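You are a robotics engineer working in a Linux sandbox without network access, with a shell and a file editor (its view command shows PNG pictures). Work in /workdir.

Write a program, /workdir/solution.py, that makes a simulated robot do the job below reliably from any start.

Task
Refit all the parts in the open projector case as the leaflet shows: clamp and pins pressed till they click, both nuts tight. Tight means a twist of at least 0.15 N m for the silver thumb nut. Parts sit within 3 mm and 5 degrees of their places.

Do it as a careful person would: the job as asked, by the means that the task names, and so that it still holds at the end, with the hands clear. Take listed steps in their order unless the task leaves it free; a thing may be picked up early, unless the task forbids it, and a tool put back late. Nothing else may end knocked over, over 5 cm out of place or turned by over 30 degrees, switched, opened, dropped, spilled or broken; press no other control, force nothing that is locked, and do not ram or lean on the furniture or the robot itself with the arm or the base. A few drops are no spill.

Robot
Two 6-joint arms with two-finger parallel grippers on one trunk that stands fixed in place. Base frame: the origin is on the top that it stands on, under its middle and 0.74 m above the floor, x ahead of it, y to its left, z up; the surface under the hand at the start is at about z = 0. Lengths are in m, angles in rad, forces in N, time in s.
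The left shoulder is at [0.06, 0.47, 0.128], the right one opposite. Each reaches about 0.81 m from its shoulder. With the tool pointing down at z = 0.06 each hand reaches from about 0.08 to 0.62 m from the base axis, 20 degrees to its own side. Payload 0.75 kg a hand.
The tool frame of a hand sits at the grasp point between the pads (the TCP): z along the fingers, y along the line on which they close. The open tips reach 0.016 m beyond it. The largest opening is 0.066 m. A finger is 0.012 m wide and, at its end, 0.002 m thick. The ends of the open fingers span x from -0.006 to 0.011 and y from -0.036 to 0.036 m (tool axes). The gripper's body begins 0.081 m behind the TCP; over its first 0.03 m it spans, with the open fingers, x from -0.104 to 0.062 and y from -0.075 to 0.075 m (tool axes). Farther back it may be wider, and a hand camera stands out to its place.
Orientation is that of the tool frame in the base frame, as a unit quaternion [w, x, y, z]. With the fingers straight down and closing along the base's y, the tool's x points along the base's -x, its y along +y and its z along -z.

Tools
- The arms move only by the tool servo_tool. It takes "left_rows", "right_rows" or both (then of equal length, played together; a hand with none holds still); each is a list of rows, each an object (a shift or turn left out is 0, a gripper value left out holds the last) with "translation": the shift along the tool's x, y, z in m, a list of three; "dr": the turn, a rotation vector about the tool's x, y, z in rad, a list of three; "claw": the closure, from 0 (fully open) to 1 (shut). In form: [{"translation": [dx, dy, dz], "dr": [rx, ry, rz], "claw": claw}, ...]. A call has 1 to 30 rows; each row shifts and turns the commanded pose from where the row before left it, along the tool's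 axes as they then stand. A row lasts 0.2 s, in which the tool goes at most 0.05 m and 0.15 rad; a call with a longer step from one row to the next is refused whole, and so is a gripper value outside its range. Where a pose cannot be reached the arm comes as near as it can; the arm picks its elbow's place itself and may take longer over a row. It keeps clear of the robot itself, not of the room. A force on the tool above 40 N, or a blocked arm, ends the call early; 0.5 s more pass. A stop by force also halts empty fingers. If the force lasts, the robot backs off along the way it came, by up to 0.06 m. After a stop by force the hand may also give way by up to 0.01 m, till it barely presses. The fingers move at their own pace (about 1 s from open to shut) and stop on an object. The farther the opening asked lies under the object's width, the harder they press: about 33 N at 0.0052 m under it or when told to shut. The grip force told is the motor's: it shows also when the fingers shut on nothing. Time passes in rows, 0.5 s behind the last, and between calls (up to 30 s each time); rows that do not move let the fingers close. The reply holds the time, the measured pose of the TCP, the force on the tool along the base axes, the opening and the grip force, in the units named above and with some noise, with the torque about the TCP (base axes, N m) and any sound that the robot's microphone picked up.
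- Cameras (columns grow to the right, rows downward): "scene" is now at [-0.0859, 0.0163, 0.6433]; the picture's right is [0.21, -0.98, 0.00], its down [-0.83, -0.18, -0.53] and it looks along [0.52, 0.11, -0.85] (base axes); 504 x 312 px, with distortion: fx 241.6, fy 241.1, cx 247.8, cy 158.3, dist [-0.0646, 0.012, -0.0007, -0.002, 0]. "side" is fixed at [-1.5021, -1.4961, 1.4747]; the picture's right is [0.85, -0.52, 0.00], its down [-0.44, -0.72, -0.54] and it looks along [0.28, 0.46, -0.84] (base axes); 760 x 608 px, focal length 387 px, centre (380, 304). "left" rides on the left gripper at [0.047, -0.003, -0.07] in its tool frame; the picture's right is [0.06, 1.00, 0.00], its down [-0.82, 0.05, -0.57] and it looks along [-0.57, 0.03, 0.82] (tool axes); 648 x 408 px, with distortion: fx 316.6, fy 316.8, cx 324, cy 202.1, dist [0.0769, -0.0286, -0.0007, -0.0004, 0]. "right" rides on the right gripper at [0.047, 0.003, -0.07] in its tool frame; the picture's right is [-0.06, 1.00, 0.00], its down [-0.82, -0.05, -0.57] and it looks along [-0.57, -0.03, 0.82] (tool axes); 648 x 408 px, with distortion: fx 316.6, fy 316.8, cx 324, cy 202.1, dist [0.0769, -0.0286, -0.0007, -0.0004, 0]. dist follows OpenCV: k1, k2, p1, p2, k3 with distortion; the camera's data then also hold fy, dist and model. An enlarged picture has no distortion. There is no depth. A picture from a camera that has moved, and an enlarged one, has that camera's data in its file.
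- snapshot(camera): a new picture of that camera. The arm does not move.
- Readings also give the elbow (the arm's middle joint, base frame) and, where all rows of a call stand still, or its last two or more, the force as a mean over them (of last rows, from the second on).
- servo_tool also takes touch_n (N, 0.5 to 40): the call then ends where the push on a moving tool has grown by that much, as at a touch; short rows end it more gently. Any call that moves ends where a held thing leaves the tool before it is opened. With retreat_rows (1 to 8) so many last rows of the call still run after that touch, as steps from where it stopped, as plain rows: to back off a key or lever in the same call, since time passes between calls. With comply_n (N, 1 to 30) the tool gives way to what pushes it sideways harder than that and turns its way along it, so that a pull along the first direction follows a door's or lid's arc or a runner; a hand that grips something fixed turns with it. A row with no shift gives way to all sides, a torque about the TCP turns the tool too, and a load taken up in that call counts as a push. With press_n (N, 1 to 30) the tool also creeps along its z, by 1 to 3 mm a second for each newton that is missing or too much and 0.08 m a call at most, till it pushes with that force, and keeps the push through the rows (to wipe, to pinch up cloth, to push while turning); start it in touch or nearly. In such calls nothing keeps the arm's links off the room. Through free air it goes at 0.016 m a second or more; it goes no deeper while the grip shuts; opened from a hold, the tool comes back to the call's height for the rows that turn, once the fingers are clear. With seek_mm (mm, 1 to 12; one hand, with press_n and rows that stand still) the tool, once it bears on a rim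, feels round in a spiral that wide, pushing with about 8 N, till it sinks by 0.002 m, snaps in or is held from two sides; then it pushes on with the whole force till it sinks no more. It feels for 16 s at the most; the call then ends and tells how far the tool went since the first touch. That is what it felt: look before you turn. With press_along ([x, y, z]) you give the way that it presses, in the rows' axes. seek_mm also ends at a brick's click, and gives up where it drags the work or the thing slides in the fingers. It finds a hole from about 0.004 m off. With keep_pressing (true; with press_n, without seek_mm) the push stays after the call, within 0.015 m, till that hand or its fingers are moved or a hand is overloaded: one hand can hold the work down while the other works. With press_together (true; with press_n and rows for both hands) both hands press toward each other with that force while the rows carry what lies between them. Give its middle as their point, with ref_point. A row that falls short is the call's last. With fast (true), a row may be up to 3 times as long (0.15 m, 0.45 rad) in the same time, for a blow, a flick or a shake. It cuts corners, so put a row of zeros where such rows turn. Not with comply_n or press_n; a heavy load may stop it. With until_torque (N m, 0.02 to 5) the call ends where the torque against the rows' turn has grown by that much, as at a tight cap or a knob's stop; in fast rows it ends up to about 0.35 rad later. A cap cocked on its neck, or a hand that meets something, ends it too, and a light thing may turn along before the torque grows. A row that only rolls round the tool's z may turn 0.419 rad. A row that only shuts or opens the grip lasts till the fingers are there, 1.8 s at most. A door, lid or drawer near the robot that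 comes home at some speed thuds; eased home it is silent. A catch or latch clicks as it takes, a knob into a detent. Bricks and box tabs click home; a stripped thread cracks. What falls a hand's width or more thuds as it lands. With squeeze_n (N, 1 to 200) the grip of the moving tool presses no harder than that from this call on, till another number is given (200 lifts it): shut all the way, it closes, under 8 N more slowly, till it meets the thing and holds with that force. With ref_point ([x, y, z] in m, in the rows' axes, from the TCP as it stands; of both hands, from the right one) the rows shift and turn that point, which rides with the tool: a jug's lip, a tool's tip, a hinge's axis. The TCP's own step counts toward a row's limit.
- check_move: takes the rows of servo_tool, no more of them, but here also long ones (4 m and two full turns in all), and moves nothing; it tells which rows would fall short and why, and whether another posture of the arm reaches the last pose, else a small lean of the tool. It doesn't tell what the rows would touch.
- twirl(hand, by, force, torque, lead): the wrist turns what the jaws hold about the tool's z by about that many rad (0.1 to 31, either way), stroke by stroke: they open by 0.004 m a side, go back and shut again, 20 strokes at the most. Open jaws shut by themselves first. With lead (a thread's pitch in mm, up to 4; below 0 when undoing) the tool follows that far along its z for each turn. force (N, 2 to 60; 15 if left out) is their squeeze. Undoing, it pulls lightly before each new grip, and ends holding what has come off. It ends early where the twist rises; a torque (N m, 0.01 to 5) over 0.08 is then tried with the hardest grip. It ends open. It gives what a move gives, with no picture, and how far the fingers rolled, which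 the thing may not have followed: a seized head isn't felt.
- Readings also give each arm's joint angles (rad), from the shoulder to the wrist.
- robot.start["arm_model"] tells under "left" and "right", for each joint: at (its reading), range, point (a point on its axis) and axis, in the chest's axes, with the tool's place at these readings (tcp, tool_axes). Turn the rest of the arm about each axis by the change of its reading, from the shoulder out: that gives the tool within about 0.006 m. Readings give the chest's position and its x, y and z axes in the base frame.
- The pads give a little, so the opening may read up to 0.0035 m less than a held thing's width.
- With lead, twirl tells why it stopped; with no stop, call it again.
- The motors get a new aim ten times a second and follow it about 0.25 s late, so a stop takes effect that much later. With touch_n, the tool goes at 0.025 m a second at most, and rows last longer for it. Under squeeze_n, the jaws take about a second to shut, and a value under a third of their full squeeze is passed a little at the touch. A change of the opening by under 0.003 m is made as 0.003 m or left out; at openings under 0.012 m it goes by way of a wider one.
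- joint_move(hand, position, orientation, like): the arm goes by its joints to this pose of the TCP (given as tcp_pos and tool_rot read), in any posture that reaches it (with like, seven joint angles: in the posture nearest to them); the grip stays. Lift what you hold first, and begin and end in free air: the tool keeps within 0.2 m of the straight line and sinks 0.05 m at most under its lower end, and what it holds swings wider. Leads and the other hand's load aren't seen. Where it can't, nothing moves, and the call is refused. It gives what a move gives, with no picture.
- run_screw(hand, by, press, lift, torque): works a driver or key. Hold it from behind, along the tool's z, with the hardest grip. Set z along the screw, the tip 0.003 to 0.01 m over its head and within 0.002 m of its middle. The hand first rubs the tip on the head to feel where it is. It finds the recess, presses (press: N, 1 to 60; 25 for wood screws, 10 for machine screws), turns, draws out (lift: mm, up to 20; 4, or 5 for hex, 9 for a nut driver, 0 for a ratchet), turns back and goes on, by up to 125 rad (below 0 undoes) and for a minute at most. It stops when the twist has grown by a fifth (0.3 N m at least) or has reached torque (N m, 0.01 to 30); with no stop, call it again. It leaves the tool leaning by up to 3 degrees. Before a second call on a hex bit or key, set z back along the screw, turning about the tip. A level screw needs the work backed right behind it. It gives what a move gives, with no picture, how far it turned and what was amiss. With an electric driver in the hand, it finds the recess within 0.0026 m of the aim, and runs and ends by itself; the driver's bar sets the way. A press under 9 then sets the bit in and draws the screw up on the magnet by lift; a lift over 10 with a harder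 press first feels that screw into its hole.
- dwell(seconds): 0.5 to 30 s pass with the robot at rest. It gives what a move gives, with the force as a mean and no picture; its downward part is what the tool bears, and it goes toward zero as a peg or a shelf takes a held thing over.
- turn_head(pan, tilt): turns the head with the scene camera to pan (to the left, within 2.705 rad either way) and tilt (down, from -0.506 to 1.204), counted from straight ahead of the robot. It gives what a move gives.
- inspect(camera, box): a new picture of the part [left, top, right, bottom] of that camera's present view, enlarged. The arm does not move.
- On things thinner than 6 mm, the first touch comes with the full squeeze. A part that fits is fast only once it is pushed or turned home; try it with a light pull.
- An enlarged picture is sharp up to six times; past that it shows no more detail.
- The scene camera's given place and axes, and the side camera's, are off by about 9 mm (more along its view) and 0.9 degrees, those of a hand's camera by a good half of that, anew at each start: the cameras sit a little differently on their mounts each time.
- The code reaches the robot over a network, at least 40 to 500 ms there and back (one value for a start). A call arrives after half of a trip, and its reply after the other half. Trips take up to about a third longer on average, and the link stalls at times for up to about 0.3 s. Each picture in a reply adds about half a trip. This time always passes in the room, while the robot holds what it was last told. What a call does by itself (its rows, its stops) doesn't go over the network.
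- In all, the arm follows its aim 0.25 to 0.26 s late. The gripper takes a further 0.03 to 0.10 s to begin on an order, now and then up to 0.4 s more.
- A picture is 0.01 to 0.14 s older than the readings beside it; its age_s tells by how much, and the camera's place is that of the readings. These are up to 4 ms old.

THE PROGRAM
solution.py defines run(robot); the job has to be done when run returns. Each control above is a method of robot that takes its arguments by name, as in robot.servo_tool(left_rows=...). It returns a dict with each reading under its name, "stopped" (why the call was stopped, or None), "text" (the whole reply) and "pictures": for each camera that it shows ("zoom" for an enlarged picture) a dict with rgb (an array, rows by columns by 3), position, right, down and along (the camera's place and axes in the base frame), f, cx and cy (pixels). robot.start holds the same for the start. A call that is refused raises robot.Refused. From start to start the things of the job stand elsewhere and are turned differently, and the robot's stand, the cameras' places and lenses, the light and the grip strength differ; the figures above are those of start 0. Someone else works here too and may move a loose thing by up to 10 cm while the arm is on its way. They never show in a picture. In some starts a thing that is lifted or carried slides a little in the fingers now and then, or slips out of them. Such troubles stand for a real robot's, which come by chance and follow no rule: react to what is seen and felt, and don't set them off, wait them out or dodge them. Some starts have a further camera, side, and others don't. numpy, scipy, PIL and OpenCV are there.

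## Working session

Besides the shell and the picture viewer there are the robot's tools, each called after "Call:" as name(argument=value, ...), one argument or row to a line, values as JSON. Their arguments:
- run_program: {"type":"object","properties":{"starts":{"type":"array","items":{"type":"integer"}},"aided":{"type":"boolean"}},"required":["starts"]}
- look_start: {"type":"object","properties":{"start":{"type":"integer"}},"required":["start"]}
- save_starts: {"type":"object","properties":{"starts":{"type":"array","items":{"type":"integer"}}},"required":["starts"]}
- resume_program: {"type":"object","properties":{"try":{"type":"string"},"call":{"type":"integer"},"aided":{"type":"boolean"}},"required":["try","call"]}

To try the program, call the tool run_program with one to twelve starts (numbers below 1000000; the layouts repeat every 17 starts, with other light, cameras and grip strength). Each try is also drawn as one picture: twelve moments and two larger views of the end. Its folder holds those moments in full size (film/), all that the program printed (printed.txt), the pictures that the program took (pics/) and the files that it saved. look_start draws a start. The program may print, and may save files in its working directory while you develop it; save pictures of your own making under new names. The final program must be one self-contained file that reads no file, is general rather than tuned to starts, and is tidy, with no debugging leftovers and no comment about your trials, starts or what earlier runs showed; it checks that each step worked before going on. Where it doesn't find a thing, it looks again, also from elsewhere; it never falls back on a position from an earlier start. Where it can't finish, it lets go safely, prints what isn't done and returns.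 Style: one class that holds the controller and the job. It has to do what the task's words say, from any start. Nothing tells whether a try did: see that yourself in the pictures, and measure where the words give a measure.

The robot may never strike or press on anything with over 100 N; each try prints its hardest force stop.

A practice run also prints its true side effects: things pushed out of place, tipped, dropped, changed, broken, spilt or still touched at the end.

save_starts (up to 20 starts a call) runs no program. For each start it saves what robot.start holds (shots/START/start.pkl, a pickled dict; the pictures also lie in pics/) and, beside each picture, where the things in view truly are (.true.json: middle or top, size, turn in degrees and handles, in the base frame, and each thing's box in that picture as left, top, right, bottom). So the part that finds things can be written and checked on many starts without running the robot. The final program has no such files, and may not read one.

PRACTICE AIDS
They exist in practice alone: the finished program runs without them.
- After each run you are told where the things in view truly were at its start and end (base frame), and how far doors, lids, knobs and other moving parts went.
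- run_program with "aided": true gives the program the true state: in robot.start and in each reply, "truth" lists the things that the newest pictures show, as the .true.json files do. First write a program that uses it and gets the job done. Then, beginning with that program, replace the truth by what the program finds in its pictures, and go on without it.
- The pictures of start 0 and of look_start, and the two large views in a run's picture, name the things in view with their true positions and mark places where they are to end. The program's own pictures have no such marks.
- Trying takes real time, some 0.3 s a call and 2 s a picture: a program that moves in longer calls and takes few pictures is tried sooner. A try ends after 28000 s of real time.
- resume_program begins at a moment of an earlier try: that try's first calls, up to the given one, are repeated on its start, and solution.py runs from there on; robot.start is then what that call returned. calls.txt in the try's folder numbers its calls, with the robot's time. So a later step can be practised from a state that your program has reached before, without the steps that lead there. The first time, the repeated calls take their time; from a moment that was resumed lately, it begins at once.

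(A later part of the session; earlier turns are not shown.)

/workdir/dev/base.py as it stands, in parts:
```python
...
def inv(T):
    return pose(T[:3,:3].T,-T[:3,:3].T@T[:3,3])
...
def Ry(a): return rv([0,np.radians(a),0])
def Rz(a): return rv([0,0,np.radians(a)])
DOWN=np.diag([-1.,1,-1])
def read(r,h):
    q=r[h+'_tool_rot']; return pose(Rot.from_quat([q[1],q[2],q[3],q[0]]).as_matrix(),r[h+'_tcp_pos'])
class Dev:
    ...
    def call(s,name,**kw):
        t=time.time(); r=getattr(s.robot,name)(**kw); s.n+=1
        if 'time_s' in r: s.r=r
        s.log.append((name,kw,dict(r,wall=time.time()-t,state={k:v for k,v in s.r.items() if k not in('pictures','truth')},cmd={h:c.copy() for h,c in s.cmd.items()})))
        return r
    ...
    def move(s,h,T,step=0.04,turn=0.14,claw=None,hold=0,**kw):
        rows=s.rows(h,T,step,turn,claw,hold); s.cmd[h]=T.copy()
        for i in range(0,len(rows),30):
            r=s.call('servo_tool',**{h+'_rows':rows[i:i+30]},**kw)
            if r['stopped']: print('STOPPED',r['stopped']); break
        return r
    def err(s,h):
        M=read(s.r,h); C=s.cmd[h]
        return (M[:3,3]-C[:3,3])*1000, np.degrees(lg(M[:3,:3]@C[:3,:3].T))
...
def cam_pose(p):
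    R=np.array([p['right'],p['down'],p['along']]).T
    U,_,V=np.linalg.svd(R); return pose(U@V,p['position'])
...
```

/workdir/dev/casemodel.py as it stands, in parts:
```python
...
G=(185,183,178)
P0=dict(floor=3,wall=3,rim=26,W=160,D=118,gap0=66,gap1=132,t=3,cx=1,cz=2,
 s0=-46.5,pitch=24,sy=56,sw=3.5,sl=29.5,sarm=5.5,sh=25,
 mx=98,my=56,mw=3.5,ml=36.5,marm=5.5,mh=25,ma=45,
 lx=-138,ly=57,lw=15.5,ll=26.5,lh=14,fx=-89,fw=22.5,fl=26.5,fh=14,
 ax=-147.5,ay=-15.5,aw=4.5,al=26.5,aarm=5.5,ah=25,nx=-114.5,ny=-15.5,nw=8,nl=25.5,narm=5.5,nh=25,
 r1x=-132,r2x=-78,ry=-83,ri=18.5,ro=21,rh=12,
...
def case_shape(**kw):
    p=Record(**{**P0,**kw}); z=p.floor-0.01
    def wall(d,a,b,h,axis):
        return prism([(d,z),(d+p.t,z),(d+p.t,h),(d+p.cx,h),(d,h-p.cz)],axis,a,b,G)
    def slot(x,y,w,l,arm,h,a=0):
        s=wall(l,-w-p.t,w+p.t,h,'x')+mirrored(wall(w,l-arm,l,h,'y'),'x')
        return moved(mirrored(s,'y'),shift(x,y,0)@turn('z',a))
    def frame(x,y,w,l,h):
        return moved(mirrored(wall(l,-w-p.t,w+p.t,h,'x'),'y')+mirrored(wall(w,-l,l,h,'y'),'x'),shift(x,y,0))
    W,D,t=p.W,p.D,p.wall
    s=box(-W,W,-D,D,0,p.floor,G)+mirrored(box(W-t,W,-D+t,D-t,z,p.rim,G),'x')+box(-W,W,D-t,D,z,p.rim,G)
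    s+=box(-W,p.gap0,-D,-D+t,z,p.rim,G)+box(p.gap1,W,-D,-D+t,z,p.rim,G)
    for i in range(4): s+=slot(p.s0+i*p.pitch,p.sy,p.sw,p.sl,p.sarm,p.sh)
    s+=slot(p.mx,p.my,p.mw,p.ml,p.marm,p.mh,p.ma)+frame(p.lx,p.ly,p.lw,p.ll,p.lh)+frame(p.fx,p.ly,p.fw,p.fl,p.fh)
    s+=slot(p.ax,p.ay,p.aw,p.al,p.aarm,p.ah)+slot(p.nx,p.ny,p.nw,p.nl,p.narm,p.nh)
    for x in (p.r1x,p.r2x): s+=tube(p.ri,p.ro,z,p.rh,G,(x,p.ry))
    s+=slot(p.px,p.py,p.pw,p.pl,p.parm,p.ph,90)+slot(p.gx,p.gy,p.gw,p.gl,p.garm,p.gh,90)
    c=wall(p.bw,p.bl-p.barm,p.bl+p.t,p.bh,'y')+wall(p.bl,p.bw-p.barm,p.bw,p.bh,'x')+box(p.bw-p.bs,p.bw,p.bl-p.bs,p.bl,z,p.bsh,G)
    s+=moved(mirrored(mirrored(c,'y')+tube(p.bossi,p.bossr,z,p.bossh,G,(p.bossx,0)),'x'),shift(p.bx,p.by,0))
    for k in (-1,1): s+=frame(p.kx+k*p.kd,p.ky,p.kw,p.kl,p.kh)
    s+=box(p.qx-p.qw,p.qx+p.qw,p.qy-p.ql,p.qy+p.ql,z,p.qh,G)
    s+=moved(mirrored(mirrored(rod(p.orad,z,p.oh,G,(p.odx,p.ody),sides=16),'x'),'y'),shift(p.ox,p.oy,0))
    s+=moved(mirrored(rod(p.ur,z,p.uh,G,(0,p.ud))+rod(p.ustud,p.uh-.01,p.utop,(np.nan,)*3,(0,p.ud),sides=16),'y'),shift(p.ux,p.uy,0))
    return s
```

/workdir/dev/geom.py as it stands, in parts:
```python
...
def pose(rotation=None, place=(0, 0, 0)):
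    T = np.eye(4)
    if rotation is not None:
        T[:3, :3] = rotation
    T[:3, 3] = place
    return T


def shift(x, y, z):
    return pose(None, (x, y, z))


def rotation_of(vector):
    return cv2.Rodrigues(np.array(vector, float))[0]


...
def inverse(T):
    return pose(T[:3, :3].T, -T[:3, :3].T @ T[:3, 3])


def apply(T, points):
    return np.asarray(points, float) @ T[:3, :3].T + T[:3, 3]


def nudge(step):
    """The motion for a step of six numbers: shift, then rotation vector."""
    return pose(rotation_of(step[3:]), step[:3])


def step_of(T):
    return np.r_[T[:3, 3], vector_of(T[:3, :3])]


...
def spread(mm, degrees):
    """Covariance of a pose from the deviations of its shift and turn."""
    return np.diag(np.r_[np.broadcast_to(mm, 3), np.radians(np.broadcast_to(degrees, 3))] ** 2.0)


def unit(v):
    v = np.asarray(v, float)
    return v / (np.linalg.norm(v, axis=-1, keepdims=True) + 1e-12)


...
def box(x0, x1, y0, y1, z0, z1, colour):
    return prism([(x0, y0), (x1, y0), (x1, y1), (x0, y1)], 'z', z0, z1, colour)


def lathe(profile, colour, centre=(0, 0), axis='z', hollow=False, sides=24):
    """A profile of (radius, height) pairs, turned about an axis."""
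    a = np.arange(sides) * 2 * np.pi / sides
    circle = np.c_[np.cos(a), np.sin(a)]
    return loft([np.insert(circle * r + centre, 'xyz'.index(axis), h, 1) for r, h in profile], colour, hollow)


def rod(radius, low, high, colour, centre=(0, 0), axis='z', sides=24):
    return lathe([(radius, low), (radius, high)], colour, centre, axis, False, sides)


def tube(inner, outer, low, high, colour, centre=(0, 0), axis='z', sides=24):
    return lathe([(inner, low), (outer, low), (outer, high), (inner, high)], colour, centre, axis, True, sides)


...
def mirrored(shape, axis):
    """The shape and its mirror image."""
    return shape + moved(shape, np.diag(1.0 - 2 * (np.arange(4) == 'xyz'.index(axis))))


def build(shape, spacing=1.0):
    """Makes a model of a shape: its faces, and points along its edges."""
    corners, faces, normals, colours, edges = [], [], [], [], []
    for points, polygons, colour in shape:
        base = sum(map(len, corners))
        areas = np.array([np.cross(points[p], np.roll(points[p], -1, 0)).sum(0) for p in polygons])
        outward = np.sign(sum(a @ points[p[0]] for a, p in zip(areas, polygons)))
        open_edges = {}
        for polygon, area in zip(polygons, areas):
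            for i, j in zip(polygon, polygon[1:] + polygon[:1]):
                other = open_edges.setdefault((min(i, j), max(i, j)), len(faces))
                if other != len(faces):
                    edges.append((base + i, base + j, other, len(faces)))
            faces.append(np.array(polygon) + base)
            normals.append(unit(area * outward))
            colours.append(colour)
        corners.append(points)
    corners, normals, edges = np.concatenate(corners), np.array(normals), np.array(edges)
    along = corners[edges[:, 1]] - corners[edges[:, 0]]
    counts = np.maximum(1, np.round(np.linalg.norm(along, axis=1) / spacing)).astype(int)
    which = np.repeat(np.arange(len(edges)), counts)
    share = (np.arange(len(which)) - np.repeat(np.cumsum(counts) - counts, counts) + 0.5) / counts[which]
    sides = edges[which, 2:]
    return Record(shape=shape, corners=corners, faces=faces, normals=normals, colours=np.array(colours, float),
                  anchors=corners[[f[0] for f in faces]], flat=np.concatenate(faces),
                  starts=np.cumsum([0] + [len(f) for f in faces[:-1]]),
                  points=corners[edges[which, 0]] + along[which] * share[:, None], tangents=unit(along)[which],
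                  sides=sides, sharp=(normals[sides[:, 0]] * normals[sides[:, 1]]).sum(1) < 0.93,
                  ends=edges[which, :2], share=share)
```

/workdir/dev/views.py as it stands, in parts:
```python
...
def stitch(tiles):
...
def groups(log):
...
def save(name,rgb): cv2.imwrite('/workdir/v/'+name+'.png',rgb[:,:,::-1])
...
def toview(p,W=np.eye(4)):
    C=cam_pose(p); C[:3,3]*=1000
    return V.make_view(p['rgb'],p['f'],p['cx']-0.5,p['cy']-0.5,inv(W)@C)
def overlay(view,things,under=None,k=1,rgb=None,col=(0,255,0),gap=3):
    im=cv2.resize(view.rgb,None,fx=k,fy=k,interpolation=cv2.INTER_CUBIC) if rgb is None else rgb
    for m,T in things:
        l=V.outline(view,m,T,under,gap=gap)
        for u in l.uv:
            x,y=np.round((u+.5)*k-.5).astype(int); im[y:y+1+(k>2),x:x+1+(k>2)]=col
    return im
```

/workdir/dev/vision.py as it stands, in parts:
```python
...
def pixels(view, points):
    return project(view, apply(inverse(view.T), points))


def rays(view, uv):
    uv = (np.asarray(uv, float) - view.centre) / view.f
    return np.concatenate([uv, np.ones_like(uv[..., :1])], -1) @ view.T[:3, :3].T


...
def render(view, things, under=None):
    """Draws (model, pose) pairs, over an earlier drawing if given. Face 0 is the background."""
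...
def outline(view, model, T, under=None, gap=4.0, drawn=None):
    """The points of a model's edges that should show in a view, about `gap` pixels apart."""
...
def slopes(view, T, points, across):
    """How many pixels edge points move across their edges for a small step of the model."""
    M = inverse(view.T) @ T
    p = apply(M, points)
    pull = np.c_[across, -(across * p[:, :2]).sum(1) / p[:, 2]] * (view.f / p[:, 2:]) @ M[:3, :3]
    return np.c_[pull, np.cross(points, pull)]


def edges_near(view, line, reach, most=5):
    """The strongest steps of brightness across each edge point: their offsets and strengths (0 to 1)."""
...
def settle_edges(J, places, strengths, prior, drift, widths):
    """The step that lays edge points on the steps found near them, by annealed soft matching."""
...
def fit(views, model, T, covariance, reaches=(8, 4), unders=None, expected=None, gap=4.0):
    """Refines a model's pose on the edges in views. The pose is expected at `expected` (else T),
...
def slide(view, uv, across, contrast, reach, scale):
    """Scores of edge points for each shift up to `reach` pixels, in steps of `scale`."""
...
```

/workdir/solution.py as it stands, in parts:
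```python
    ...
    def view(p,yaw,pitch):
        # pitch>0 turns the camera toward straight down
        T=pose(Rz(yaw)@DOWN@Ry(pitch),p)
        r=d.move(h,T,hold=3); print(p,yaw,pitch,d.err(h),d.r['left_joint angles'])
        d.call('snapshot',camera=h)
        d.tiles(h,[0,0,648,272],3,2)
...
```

View /workdir/v/a.png

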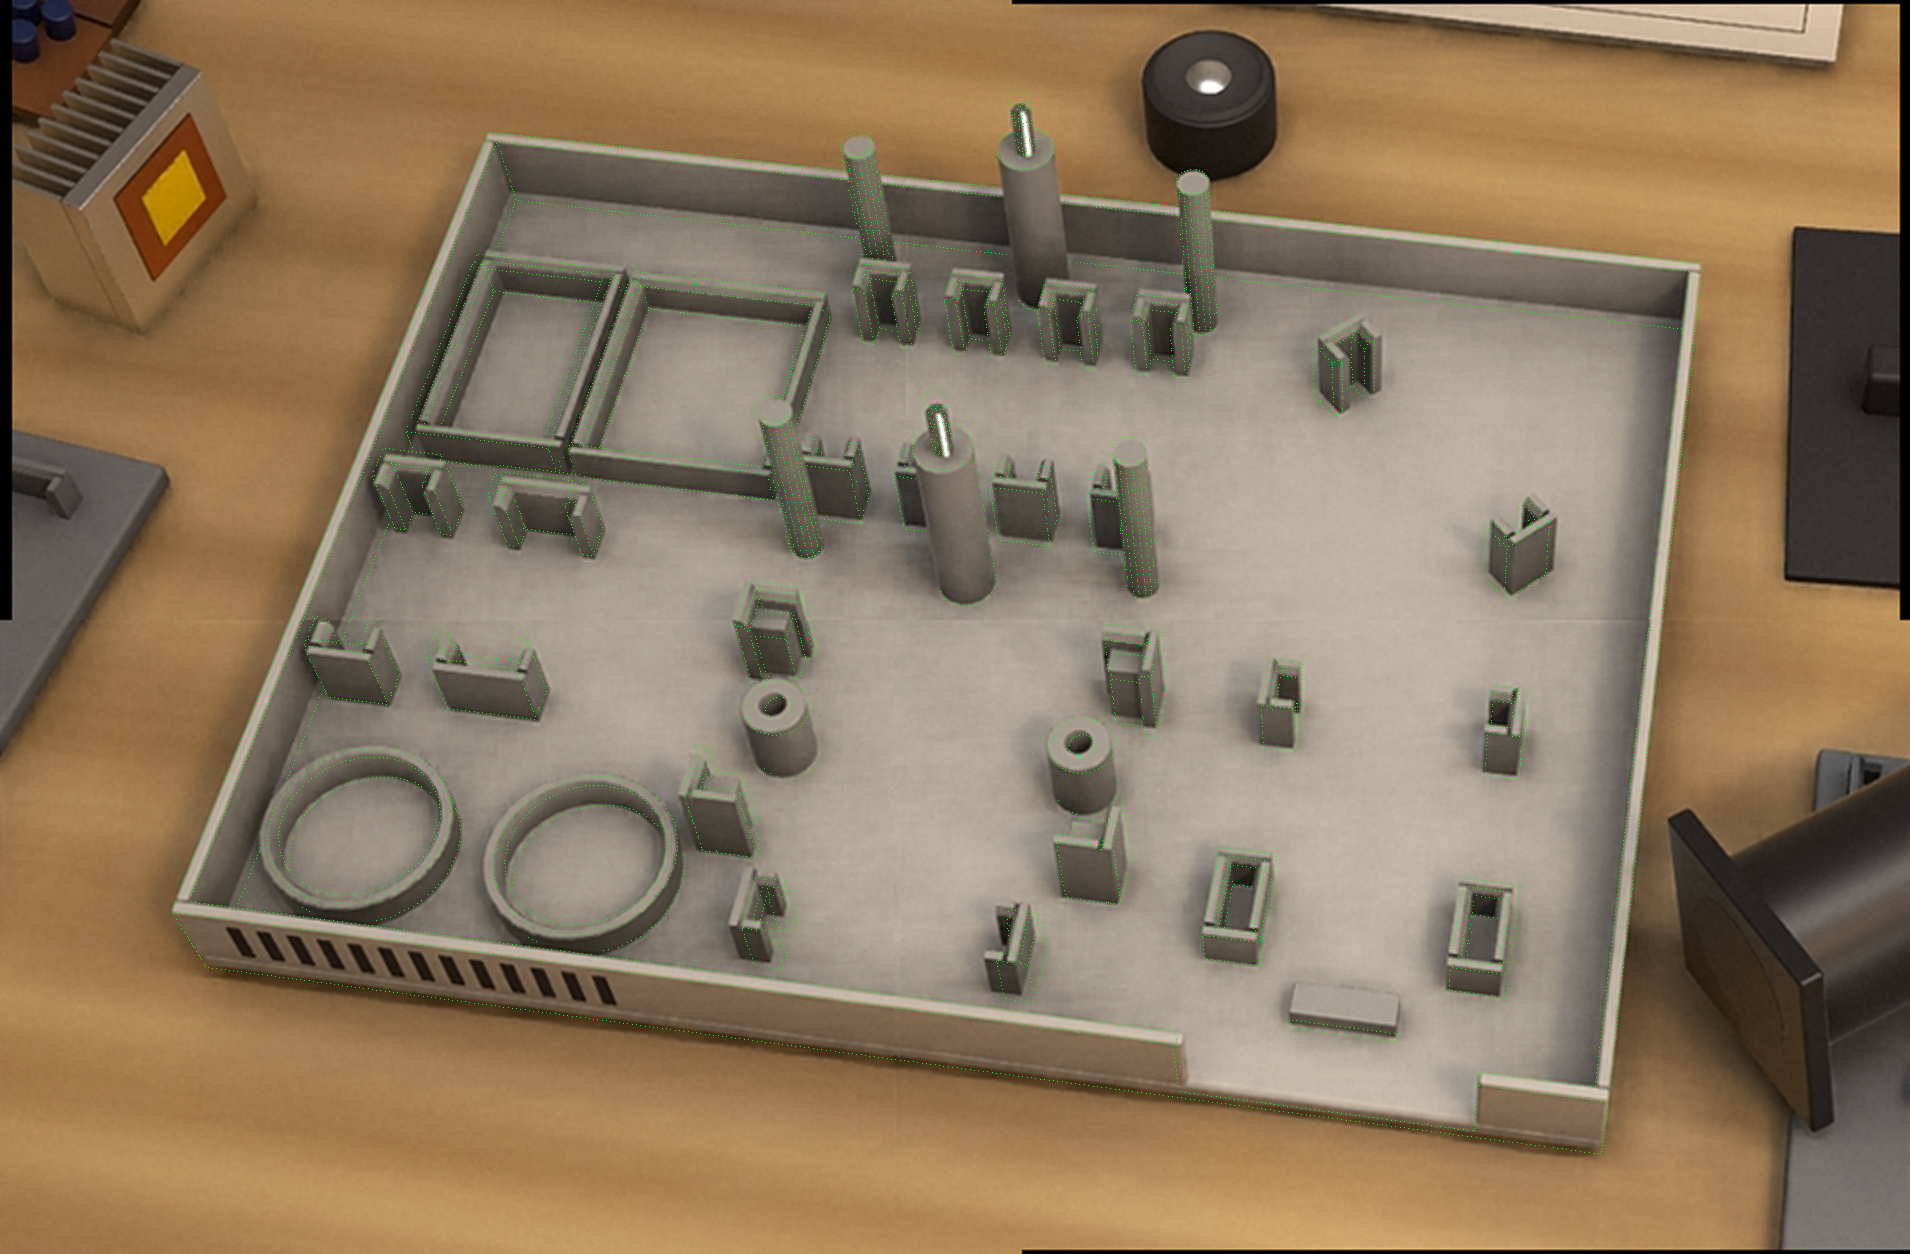

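```bash
cd /workdir/dev; sed -i 's/sum(1) < 0.93,/sum(1) < 0.91,/' geom.py; cat >> vision.py <<'E'


def slid(view, T, middle, by):
    """The pose T swung about the camera so that the pixel `middle` moves `by` so many pixels."""
    a, b = unit(rays(view, middle)), unit(rays(view, middle + by))
    eye = view.T[:3, 3]
    return shift(*eye) @ pose(rotation_of(np.cross(a, b))) @ shift(*-eye) @ T
E
cat > bundle.py <<'E'
from views import *
from geom import *
def coarse(v,m,T,under,reach=120,rolls=(-6,-3,0,3,6),scales=(0.94,1,1.06),scale=6):
    l=V.outline(v,m,T,under,gap=14); mid=l.uv.mean(0); out=[]
    for a in rolls:
        for s in scales:
            R=Rz(a)[:2,:2]
            sc=V.slide(v,(l.uv-mid)@R.T*s+mid,l.across@R.T,l.contrast,reach,scale)
            j,i=np.unravel_index(sc.argmax(),sc.shape); out.append((sc.max(),a,s,(np.array([i,j])-len(sc)//2)*scale))
    out.sort(key=lambda o:-o[0]); best=None
    for sc,a,s,by in out[:2]:
        P=apply(inverse(v.T)@T,l.points); uv=(l.uv-mid)@Rz(a)[:2,:2].T*s+mid+by
        K=np.array([[v.f,0,v.centre[0]],[0,v.f,v.centre[1]],[0,0,1]])
        ok,r,t=cv2.solvePnP(P,uv,K,None,np.zeros(3),np.zeros(3),True)
        T2=v.T@pose(rotation_of(r),t.ravel())@inverse(v.T)@T
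        r=V.fit([v],m,T2,spread(20,5),reaches=(24,16,10,5),unders=[under],gap=6)
        if best is None or r.score>best.score: best=r
    return best
def bundle(fn,P,free,views,poses,unders,reaches=(10,7,5,4,4),sig=2.0,pose_cov=None,shared=False,sigs={}):
    P=dict(P); poses=list(poses); n=len(free); nv=1 if shared else len(views)
    for reach in reaches:
        m=build(fn(**P),0.7)
        dV=[(np.concatenate([c for c,_,_ in fn(**{**P,k:P[k]+0.01})])-m.corners)/0.01 for k in free]
        dV=np.array(dV).reshape(n,-1,3)
        Js,Pl,St=[],[],[]
        for i,(v,T,u) in enumerate(zip(views,poses,unders)):
            l=V.outline(v,m,T,u,gap=5)
            if not len(l.uv): continue
            Jp=V.slopes(v,T,l.points,l.across)
            e=m.ends[l.index]; s=m.share[l.index][:,None]
            dP=dV[:,e[:,0]]*(1-s)+dV[:,e[:,1]]*s
            J=np.zeros((len(Jp),n+6*nv)); J[:,:n]=(dP*Jp[:,:3]).sum(2).T; k=0 if shared else i; J[:,n+6*k:n+6*k+6]=Jp
            p,s=V.edges_near(v,l,reach); Js.append(J);Pl.append(p);St.append(s)
        J=np.concatenate(Js);Pl_=np.concatenate(Pl);St_=np.concatenate(St)
        pc=np.diag(spread(10,3) if pose_cov is None else pose_cov)
        prior=np.diag(np.r_[[1/sigs.get(k,sig)**2 for k in free],np.tile(1/pc,nv)])
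        x,I=V.settle_edges(J,Pl_,St_,prior,np.zeros(len(prior)),np.geomspace(reach/2.2,0.7,14))
        for k,d in zip(free,x): P[k]+=d
        poses=[T@nudge(x[n+6*(0 if shared else i):][:6]) for i,T in enumerate(poses)]
        hit=(St_*np.exp(-.5*((Pl_-(J@x)[:,None])/.9)**2)).max(1)
        print('reach',reach,'score %.3f'%hit.mean(),len(hit))
    sd=np.sqrt(np.diag(np.linalg.inv(I)))
    print(' '.join(f'{k}={P[k]:.2f}'+('?' if s>0.15 else '') for k,s in zip(free,sd)))
    return P,poses
E
cat > t3.py <<'E'
from bundle import *
from casemodel import *
log=pickle.load(open('../runs/005_start6/log.pkl','rb'))
Gs=groups(log); W=pose(Rz(-90),[350,170,0])
m=build(case_shape()); views=[];poses=[];unders=[]
for i,g in enumerate(Gs):
    s=stitch([r['pictures']['zoom'] for c,r in g]); v=toview(s,W)
    u=V.render(v,[])
    if i:
        for poly in ([(0,535),(588,402),(608,505),(467,820),(0,820)],[(1280,448),(1302,450),(1919,680),(1919,820),(1337,820),(1253,545)]):
            cv2.fillPoly(u.nearness,[np.array(poly)],0.1)
        r=coarse(v,m,np.eye(4),u)
    else:
        v.T=pickle.load(open('scenecam.pkl','rb')); r=V.fit([v],m,np.eye(4),spread(3,1))
    u.nearness[cv2.dilate((s['rgb'].max(2)==0).astype(np.uint8),np.ones((9,9)))>0]=0.1
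    e=step_of(inverse(v.T)@inverse(r.T)@v.T)
    print(i,'%.2f'%r.score,r.count,e[:3].round(1),np.degrees(e[3:]).round(2))
    if r.score>0.2: views.append(v);poses.append(r.T);unders.append(u)
free=[k for k in P0 if k not in('W','D','floor')]
P,poses=bundle(case_shape,{**P0,'floor':3},free,views,poses,unders,reaches=(14,10,7,5,4))
pickle.dump((P,poses),open('casefit.pkl','wb'))
m=build(case_shape(**P))
save('a',np.vstack([overlay(views[i],[(m,poses[i])],unders[i]) for i in (1,3)]))
E
time python3 t3.py
```

```text
0 0.46 4860 [ 1.8 -9.8  3. ] [-0.7  -0.15 -0.12]
1 0.32 2415 [4.8 0.4 1.6] [-1.18  0.65  0.42]
2 0.30 2090 [10.6 -0.1 10.2] [-0.02 -0.42  0.29]
3 0.28 3351 [5.9 3.5 7.7] [0.74 1.77 1.31]
4 0.24 2352 [ 2.1 -0.6  4.4] [-0.97  1.91  0.31]
5 0.30 2982 [14.   2.2  1.7] [ 3.37 -0.68 -0.41]
6 0.31 3159 [8.9 3.6 6.2] [ 4.42 -0.04 -0.36]
7 0.31 2144 [7.7 0.5 4.7] [ 3.41  0.29 -0.87]
8 0.29 2977 [9.7 1.  1.9] [ 2.82  0.31 -0.55]
9 0.31 1920 [8.2 9.4 5.7] [ 5.91 -2.69 -1.37]
10 0.36 1760 [-1.   1.1  3.4] [ 2.95 -0.37 -1.33]
11 0.28 2254 [ 4.5 -3.5  1.5] [ 2.7  -0.98 -1.  ]
12 0.24 2502 [10.4 -6.4  3.3] [ 2.11 -3.09 -1.33]
13 0.26 2833 [ 2.5 -4.8  6.3] [-0.27 -2.39 -1.29]
14 0.31 1509 [-9.3  5.   2.1] [ 3.24  1.09 -0.14]
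15 0.34 1097 [  6.7 -10.7   2.3] [-1.18 -3.39 -1.3 ]
16 0.29 2953 [-0.7 -3.6  2.1] [-0.31 -1.5  -0.82]
reach 14 score 0.487 52184
reach 10 score 0.566 52703
reach 7 score 0.574 52729
reach 5 score 0.579 52818
reach 4 score 0.591 52866
wall=2.86 rim=22.46 gap0=67.52 gap1=132.35 t=3.07 cx=1.17 cz=2.02 s0=-45.03 pitch=24.02 sy=55.05 sw=3.47 sl=29.51 sarm=5.99 sh=25.07 mx=98.87 my=54.50 mw=3.58 ml=35.70 marm=4.85 mh=23.04 ma=44.87 lx=-136.75 ly=54.99 lw=15.68 ll=26.49 lh=15.19 fx=-87.11 fw=22.48 fl=26.47 fh=13.08 ax=-145.10 ay=-17.99 aw=4.47 al=26.48 aarm=6.00 ah=23.16 nx=-112.09 ny=-18.00 nw=7.97 nl=25.45 narm=6.00 nh=21.17 r1x=-130.90 r2x=-77.77 ry=-84.68 ri=19.00 ro=21.68 rh=11.41 px=-4.90 py=-94.00 pw=4.44 pl=29.37 parm=3.90 ph=19.25 bx=-4.98 by=-46.00 bw=46.55 bl=26.46 barm=10.01 bh=28.11 bs=7.91 bsh=22.83 bossx=36.03 bossr=7.53 bossh=22.58 bossi=2.64 gx=100.07 gy=-21.97 gw=3.47 gl=27.46 garm=4.98 gh=21.15 kx=100.04 ky=-75.02 kd=27.45 kw=2.97 kl=8.47 kh=15.08 qx=100.13 qy=-95.82 qw=11.98 ql=3.82 qh=9.32 ox=-8.01 oy=55.07 odx=42.07 ody=42.09 orad=3.97 oh=55.99 ux=-8.99 uy=55.11 ud=47.10 ur=6.99 uh=56.05 ustud=2.50 utop=72.50
real	0m29.172s
user	0m35.586s
sys	0m1.600s
```

View /workdir/v/a.png

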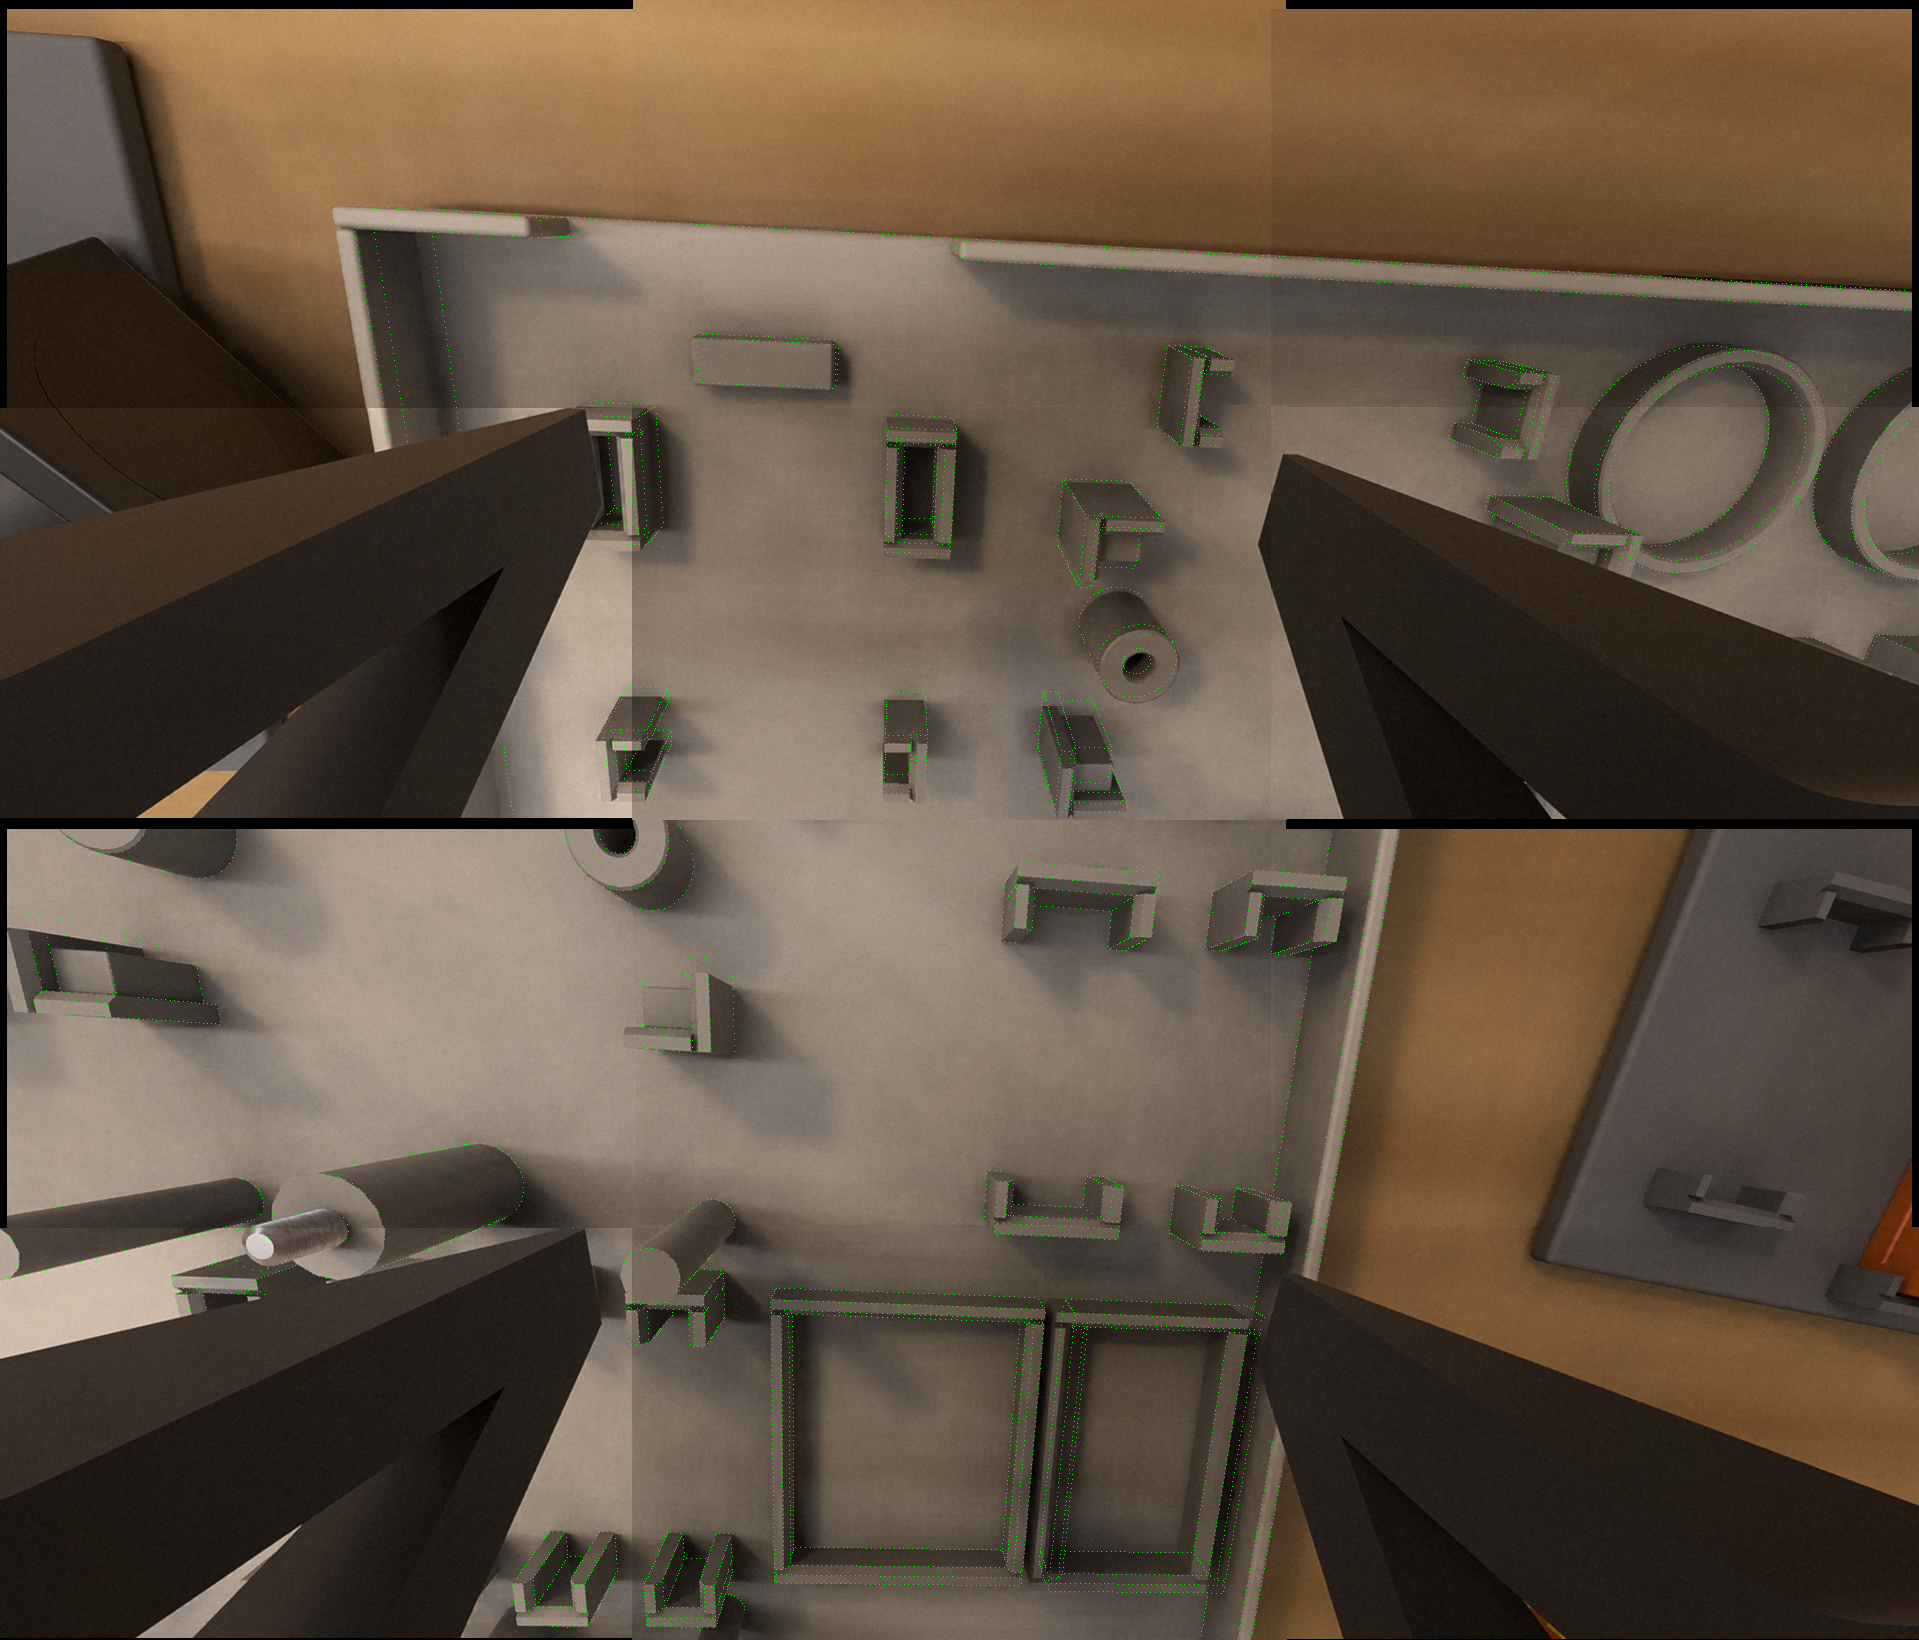

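```bash
cd /workdir/dev; python3 - <<'E'
s=open('casemodel.py').read()
s=s.replace("floor=3,wall=3","floor=3,z0=0,X0=-160,X1=160,Y0=-118,Y1=118,barm2=7,stc=0.8,wall=3")
s=s.replace("""    s=box(-W,W,-D,D,0,p.floor,G)+mirrored(box(W-t,W,-D+t,D-t,z,p.rim,G),'x')+box(-W,W,D-t,D,z,p.rim,G)
    s+=box(-W,p.gap0,-D,-D+t,z,p.rim,G)+box(p.gap1,W,-D,-D+t,z,p.rim,G)""","""    X0,X1,Y0,Y1=p.X0,p.X1,p.Y0,p.Y1
    s=box(X0,X1,Y0,Y1,p.z0,p.floor,G)+box(X1-t,X1,Y0+t,Y1-t,z,p.rim,G)+box(X0,X0+t,Y0+t,Y1-t,z,p.rim,G)+box(X0,X1,Y1-t,Y1,z,p.rim,G)
    s+=box(X0,p.gap0,Y0,Y0+t,z,p.rim,G)+box(p.gap1,X1,Y0,Y0+t,z,p.rim,G)""")
s=s.replace("wall(p.bw,p.bl-p.barm,","wall(p.bw,p.bl-p.barm2,")
s=s.replace("rod(p.ustud,p.uh-.01,p.utop,(np.nan,)*3,(0,p.ud),sides=16)","lathe([(p.ustud,p.uh-.01),(p.ustud,p.utop-p.stc),(p.ustud-p.stc,p.utop)],(np.nan,)*3,(0,p.ud),sides=16)")
open('casemodel.py','w').write(s)
E
cat > t4.py <<'E'
from bundle import *
from casemodel import *
import sys
log=pickle.load(open('../runs/005_start6/log.pkl','rb'))
Gs=groups(log); W=pose(Rz(-90),[350,170,0])
P,poses=pickle.load(open('casefit.pkl','rb'))
P={**P0,**P}; P.update(eval('dict(%s)'%sys.argv[1]))
views=[];unders=[]
for i,g in enumerate(Gs):
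    s=stitch([r['pictures']['zoom'] for c,r in g]); v=toview(s,W)
    u=V.render(v,[])
    if i:
        for poly in ([(0,535),(588,402),(608,505),(467,820),(0,820)],[(1280,448),(1302,450),(1919,680),(1919,820),(1337,820),(1253,545)]):
            cv2.fillPoly(u.nearness,[np.array(poly)],0.1)
    else: v.T=pickle.load(open('scenecam.pkl','rb'))
    u.nearness[cv2.dilate((s['rgb'].max(2)==0).astype(np.uint8),np.ones((9,9)))>0]=0.1
    views.append(v);unders.append(u)
m=build(case_shape(**P))
for i in range(len(views)):
    a=V.fit([views[i]],m,poses[i],spread(20,5),reaches=(10,5,4),unders=[unders[i]]); b=coarse(views[i],m,np.eye(4),unders[i]) if i else a
    rs=[a,b]+[V.fit([views[i]],m,poses[i]@nudge(np.random.randn(6)*[1,1,2,.01,.01,.005]),spread(20,5),reaches=(24,14,8,4),unders=[unders[i]]) for k in range(2)]
    r=max(rs,key=lambda r:r.score); poses[i]=r.T; print(i,['%.2f'%r.score for r in rs],end=' ')
free=[k for k in P0 if k not in('W','D','floor','pitch','sy','bx')]
P,poses=bundle(case_shape,P,free,views,poses,unders,reaches=(14,10,7,5,4))
pickle.dump((P,poses),open('casefit.pkl','wb'))
m=build(case_shape(**P))
for i in range(17): save(f'o{i}',overlay(views[i],[(m,poses[i])],unders[i]))
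E
time python3 t4.py "lx=-134,lw=12.5,lh=13,X1=162,barm2=7,utop=74,pitch=24,sy=55,bx=-5,bsh=21,bossh=21"
```

```text
0 ['0.67', '0.67', '0.67', '0.67'] 1 ['0.43', '0.59', '0.59', '0.59'] 2 ['0.33', '0.53', '0.31', '0.31'] 3 ['0.56', '0.57', '0.56', '0.56'] 4 ['0.38', '0.35', '0.38', '0.38'] 5 ['0.55', '0.56', '0.55', '0.55'] 6 ['0.57', '0.58', '0.57', '0.57'] 7 ['0.68', '0.68', '0.68', '0.68'] 8 ['0.69', '0.70', '0.69', '0.69'] 9 ['0.33', '0.50', '0.49', '0.49'] 10 ['0.55', '0.26', '0.55', '0.55'] 11 ['0.54', '0.43', '0.44', '0.44'] 12 ['0.66', '0.67', '0.66', '0.66'] 13 ['0.58', '0.39', '0.58', '0.40'] 14 ['0.55', '0.55', '0.55', '0.55'] 15 ['0.60', '0.61', '0.60', '0.60'] 16 ['0.61', '0.62', '0.61', '0.61'] reach 14 score 0.648 52743
reach 10 score 0.676 52622
reach 7 score 0.679 52660
reach 5 score 0.679 52624
reach 4 score 0.679 52627
z0=-1.58 X0=-159.88 X1=159.92 Y0=-117.90 Y1=117.93 barm2=7.97 stc=1.02 wall=2.85 rim=22.43 gap0=67.45 gap1=132.24 t=3.07 cx=1.17 cz=2.01 s0=-45.03 sw=3.46 sl=29.50 sarm=5.99 sh=25.02 mx=99.99 my=55.00 mw=3.42 ml=36.48 marm=5.96 mh=25.02 ma=45.00 lx=-134.02 ly=54.98 lw=13.31 ll=25.46 lh=12.98 fx=-87.05 fw=22.48 fl=26.49 fh=13.03 ax=-144.99 ay=-17.96 aw=4.46 al=26.46 aarm=5.99 ah=23.12 nx=-112.01 ny=-17.98 nw=7.96 nl=25.44 narm=6.00 nh=21.10 r1x=-130.95 r2x=-77.90 ry=-84.93 ri=18.66 ro=21.95 rh=11.48 px=-5.00 py=-93.93 pw=4.44 pl=29.48 parm=4.00 ph=19.05 by=-45.95 bw=46.47 bl=26.45 barm=9.97 bh=28.08 bs=7.86 bsh=22.75 bossx=36.00 bossr=7.53 bossh=22.53 bossi=2.66 gx=99.98 gy=-21.97 gw=3.46 gl=27.47 garm=5.01 gh=21.05 kx=99.93 ky=-74.99 kd=27.48 kw=2.96 kl=8.46 kh=15.03 qx=100.07 qy=-95.97 qw=11.80 ql=3.87 qh=8.65 ox=-8.03 oy=54.99 odx=42.03 ody=42.04 orad=3.97 oh=56.02 ux=-9.02 uy=55.02 ud=47.04 ur=6.99 uh=56.07 ustud=2.53 utop=71.05
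real	0m36.109s
user	0m42.775s
sys	0m1.558s
```

```bash
cd /workdir/dev; cat > t5.py <<'E'
from bundle import *
log=pickle.load(open('../runs/005_start6/log.pkl','rb'))
Gs=groups(log); W=pose(Rz(-90),[350,170,0])
P,poses=pickle.load(open('casefit.pkl','rb'))
def crop(i,pt,k=2.5,w=200):
    s=stitch([r['pictures']['zoom'] for c,r in Gs[i]]); v=toview(s,W)
    if i==0: v.T=pickle.load(open('scenecam.pkl','rb'))
    u=V.pixels(v,apply(poses[i],pt)); im=cv2.imread(f'../v/o{i}.png')
    return cv2.resize(cv2.getRectSubPix(im,(w,w),tuple(np.round(u)+.5)),None,fx=k,fy=k,interpolation=cv2.INTER_CUBIC)
A=[crop(3,(-9,8,66)),crop(4,(-9,8,66)),crop(3,(-134,35,10))]
B=[crop(1,(31,-46,20)),crop(1,(-78,-85,8),k=500/300,w=300),crop(0,(150,-118,5),k=5,w=100)]
cv2.imwrite('../v/a.png',np.vstack([np.hstack(A),np.hstack(B)]))
E
python3 t5.py
```

```text
(no output)
```

View /workdir/v/a.png

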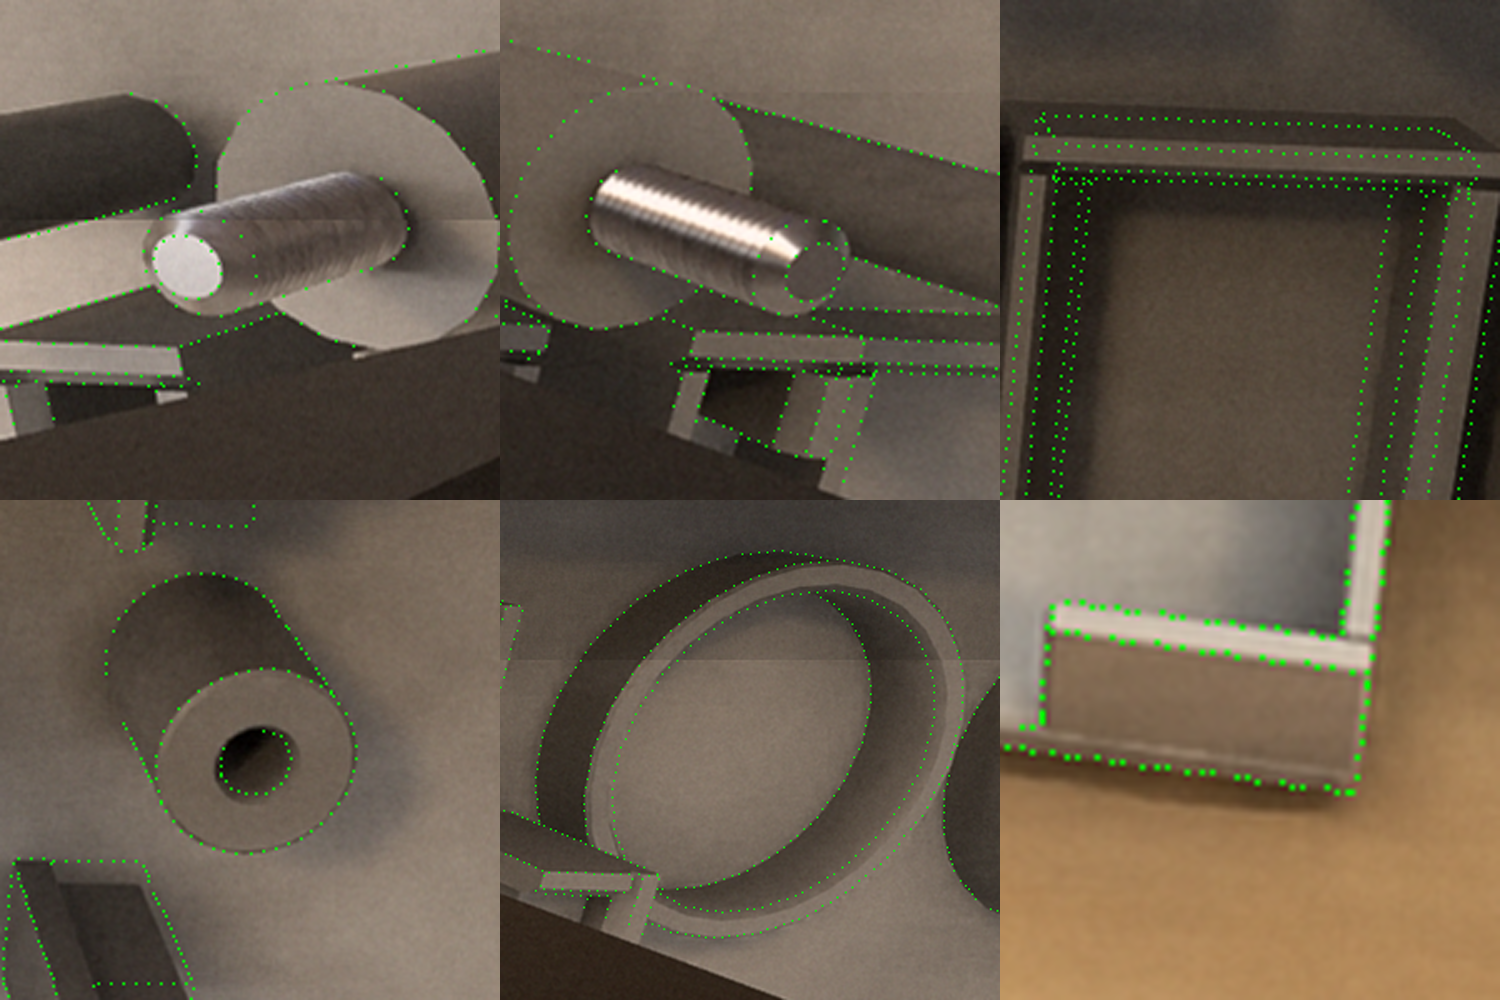

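```bash
cd /workdir/dev; python3 - <<'E'
s=open('casemodel.py').read()
s=s.replace("floor=3,z0","floor=3,rc=1,rcz=2,bc=1,bcz=1.5,z0")
s=s.replace("tube(p.ri,p.ro,z,p.rh,G,(x,p.ry))","lathe([(p.ri,z),(p.ro,z),(p.ro,p.rh),(p.ri+p.rc,p.rh),(p.ri,p.rh-p.rcz)],G,(x,p.ry),hollow=True)")
s=s.replace("tube(p.bossi,p.bossr,z,p.bossh,G,(p.bossx,0))","lathe([(p.bossi,z),(p.bossr,z),(p.bossr,p.bossh),(p.bossi+p.bc,p.bossh),(p.bossi,p.bossh-p.bcz)],G,(p.bossx,0),hollow=True)")
open('casemodel.py','w').write(s)
E
python3 t4.py "lx=-134,lw=15.5,ll=26.5,lh=13,ri=18.5,ro=22,rh=12,bossi=2.3,bossh=23,bsh=23,barm2=7" | tail -2
cd ..; cat > solution.py <<'E'
import sys; sys.path.insert(0,'/workdir/dev')
from base import *
def run(robot):
    d=Dev(robot)
    TC={h:inv(read(d.r,h))@cam_pose(robot.start['pictures'][h]) for h in ('left','right')}
    def aim(h,p,rad):
        C=cam_pose(d.call('snapshot',camera=h)['pictures'][h]); q=inv(C)@np.r_[p,1]
        u=q[:2]/q[2]*316+[324,202]; w=rad/q[2]*316
        b=[u[0]-w*1.5,u[1]-w,u[0]+w*1.5,u[1]+w]
        b=[int(np.clip(x,0,m)) for x,m in zip(b,(648,408,648,408))]
        r=d.call('inspect',camera=h,box=b); return r
    def view(h,name,p,az,el,dist,rad):
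        # camera looks at p along heading az, elevation el; p shows about 45 px under the top of the fingers' gap
        a=np.radians(el); dirn=Rz(az)@[np.cos(a),0,-np.sin(a)]
        R=Rz(az)@DOWN@Ry(el-74)
        T=pose(R,np.array(p)-dist*dirn-R@TC[h][:3,3])
        if T[2,3]<0.085: T[:3,3]-=dirn*(0.085-T[2,3])/np.sin(a)
        up=d.cmd[h].copy(); up[2,3]=max(up[2,3],0.13); d.move(h,up)
        up=T.copy(); up[2,3]=max(T[2,3],0.13); d.move(h,up)
        d.move(h,T,hold=3); e=d.err(h)
        if np.abs(e[0]).max()>20: print(name,az,el,'short',e)
        aim(h,p,rad); d.log[-1][2]['name']=name
    L=[('funnel',(0.109,0.324,0.024),0.05),('lamp',(0.438,0.418,0.025),0.05),('power',(0.504,0.486,0.01),0.05),('fan',(0.496,0.585,0.025),0.05),('mirror',(0.33,0.462,0.034),0.055),('filter',(0.342,0.549,0.033),0.05),('green',(0.239,0.43,0.034),0.05),('red',(0.257,0.56,0.034),0.05)]
    R=[('barrel',(0.294,-0.057,0.035),0.075),('cover',(0.451,-0.064,0.01),0.08),('main',(0.436,-0.343,0.009),0.06),('speaker',(0.628,-0.232,0.012),0.035),('clamp',(0.128,0.065,0.008),0.06),('pin',(0.412,-0.172,0.007),0.03)]
    for h,parts in (('left',L),('right',R)):
        for name,p,rad in parts:
            sh=np.array([0.06,0.47 if h=='left' else -0.47]); base=np.degrees(np.arctan2(*(np.array(p[:2])-sh)[::-1]))
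            views=[(0,85),(-100,55),(-40,60),(40,60),(100,55)]
            if name=='funnel': views=[(50,85),(50,65),(100,60),(140,55)]
            for az,el in views:
                view(h,name,p,base+az,el,0.17,rad)
        d.move(h,pose(DOWN,[0.3,0.47 if h=='left' else -0.47,0.25]))
    d.save()
E
```

```text
reach 4 score 0.709 53804
rc=0.93 rcz=0.71 bc=-0.05 bcz=1.12? z0=-1.66 X0=-159.87 X1=159.93 Y0=-117.90 Y1=117.93 barm2=7.97 stc=1.02 wall=2.85 rim=22.43 gap0=67.45 gap1=132.25 t=3.08 cx=1.18 cz=2.01 s0=-45.03 sw=3.46 sl=29.50 sarm=5.98 sh=25.02 mx=99.99 my=55.00 mw=3.42 ml=36.47 marm=5.96 mh=25.01 ma=45.00 lx=-133.01 ly=54.99 lw=15.48 ll=26.50 lh=15.05 fx=-87.05 fw=22.48 fl=26.49 fh=13.02 ax=-144.99 ay=-17.97 aw=4.46 al=26.45 aarm=5.99 ah=23.12 nx=-112.00 ny=-17.98 nw=7.95 nl=25.43 narm=5.99 nh=21.11 r1x=-130.94 r2x=-77.91 ry=-84.94 ri=18.64 ro=21.90 rh=11.89 px=-5.00 py=-93.93 pw=4.43 pl=29.47 parm=3.99 ph=19.05 by=-45.95 bw=46.46 bl=26.45 barm=9.96 bh=28.08 bs=7.85 bsh=22.75 bossx=36.00 bossr=7.53 bossh=22.52 bossi=2.71 gx=99.98 gy=-21.97 gw=3.45 gl=27.47 garm=5.00 gh=21.04 kx=99.93 ky=-74.99 kd=27.48 kw=2.95 kl=8.46 kh=15.03 qx=100.08 qy=-95.97 qw=11.80 ql=3.87 qh=8.65 ox=-8.03 oy=54.99 odx=42.03 ody=42.04 orad=3.97 oh=56.02 ux=-9.02 uy=55.02 ud=47.03 ur=6.98 uh=56.08 ustud=2.53 utop=71.06
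```

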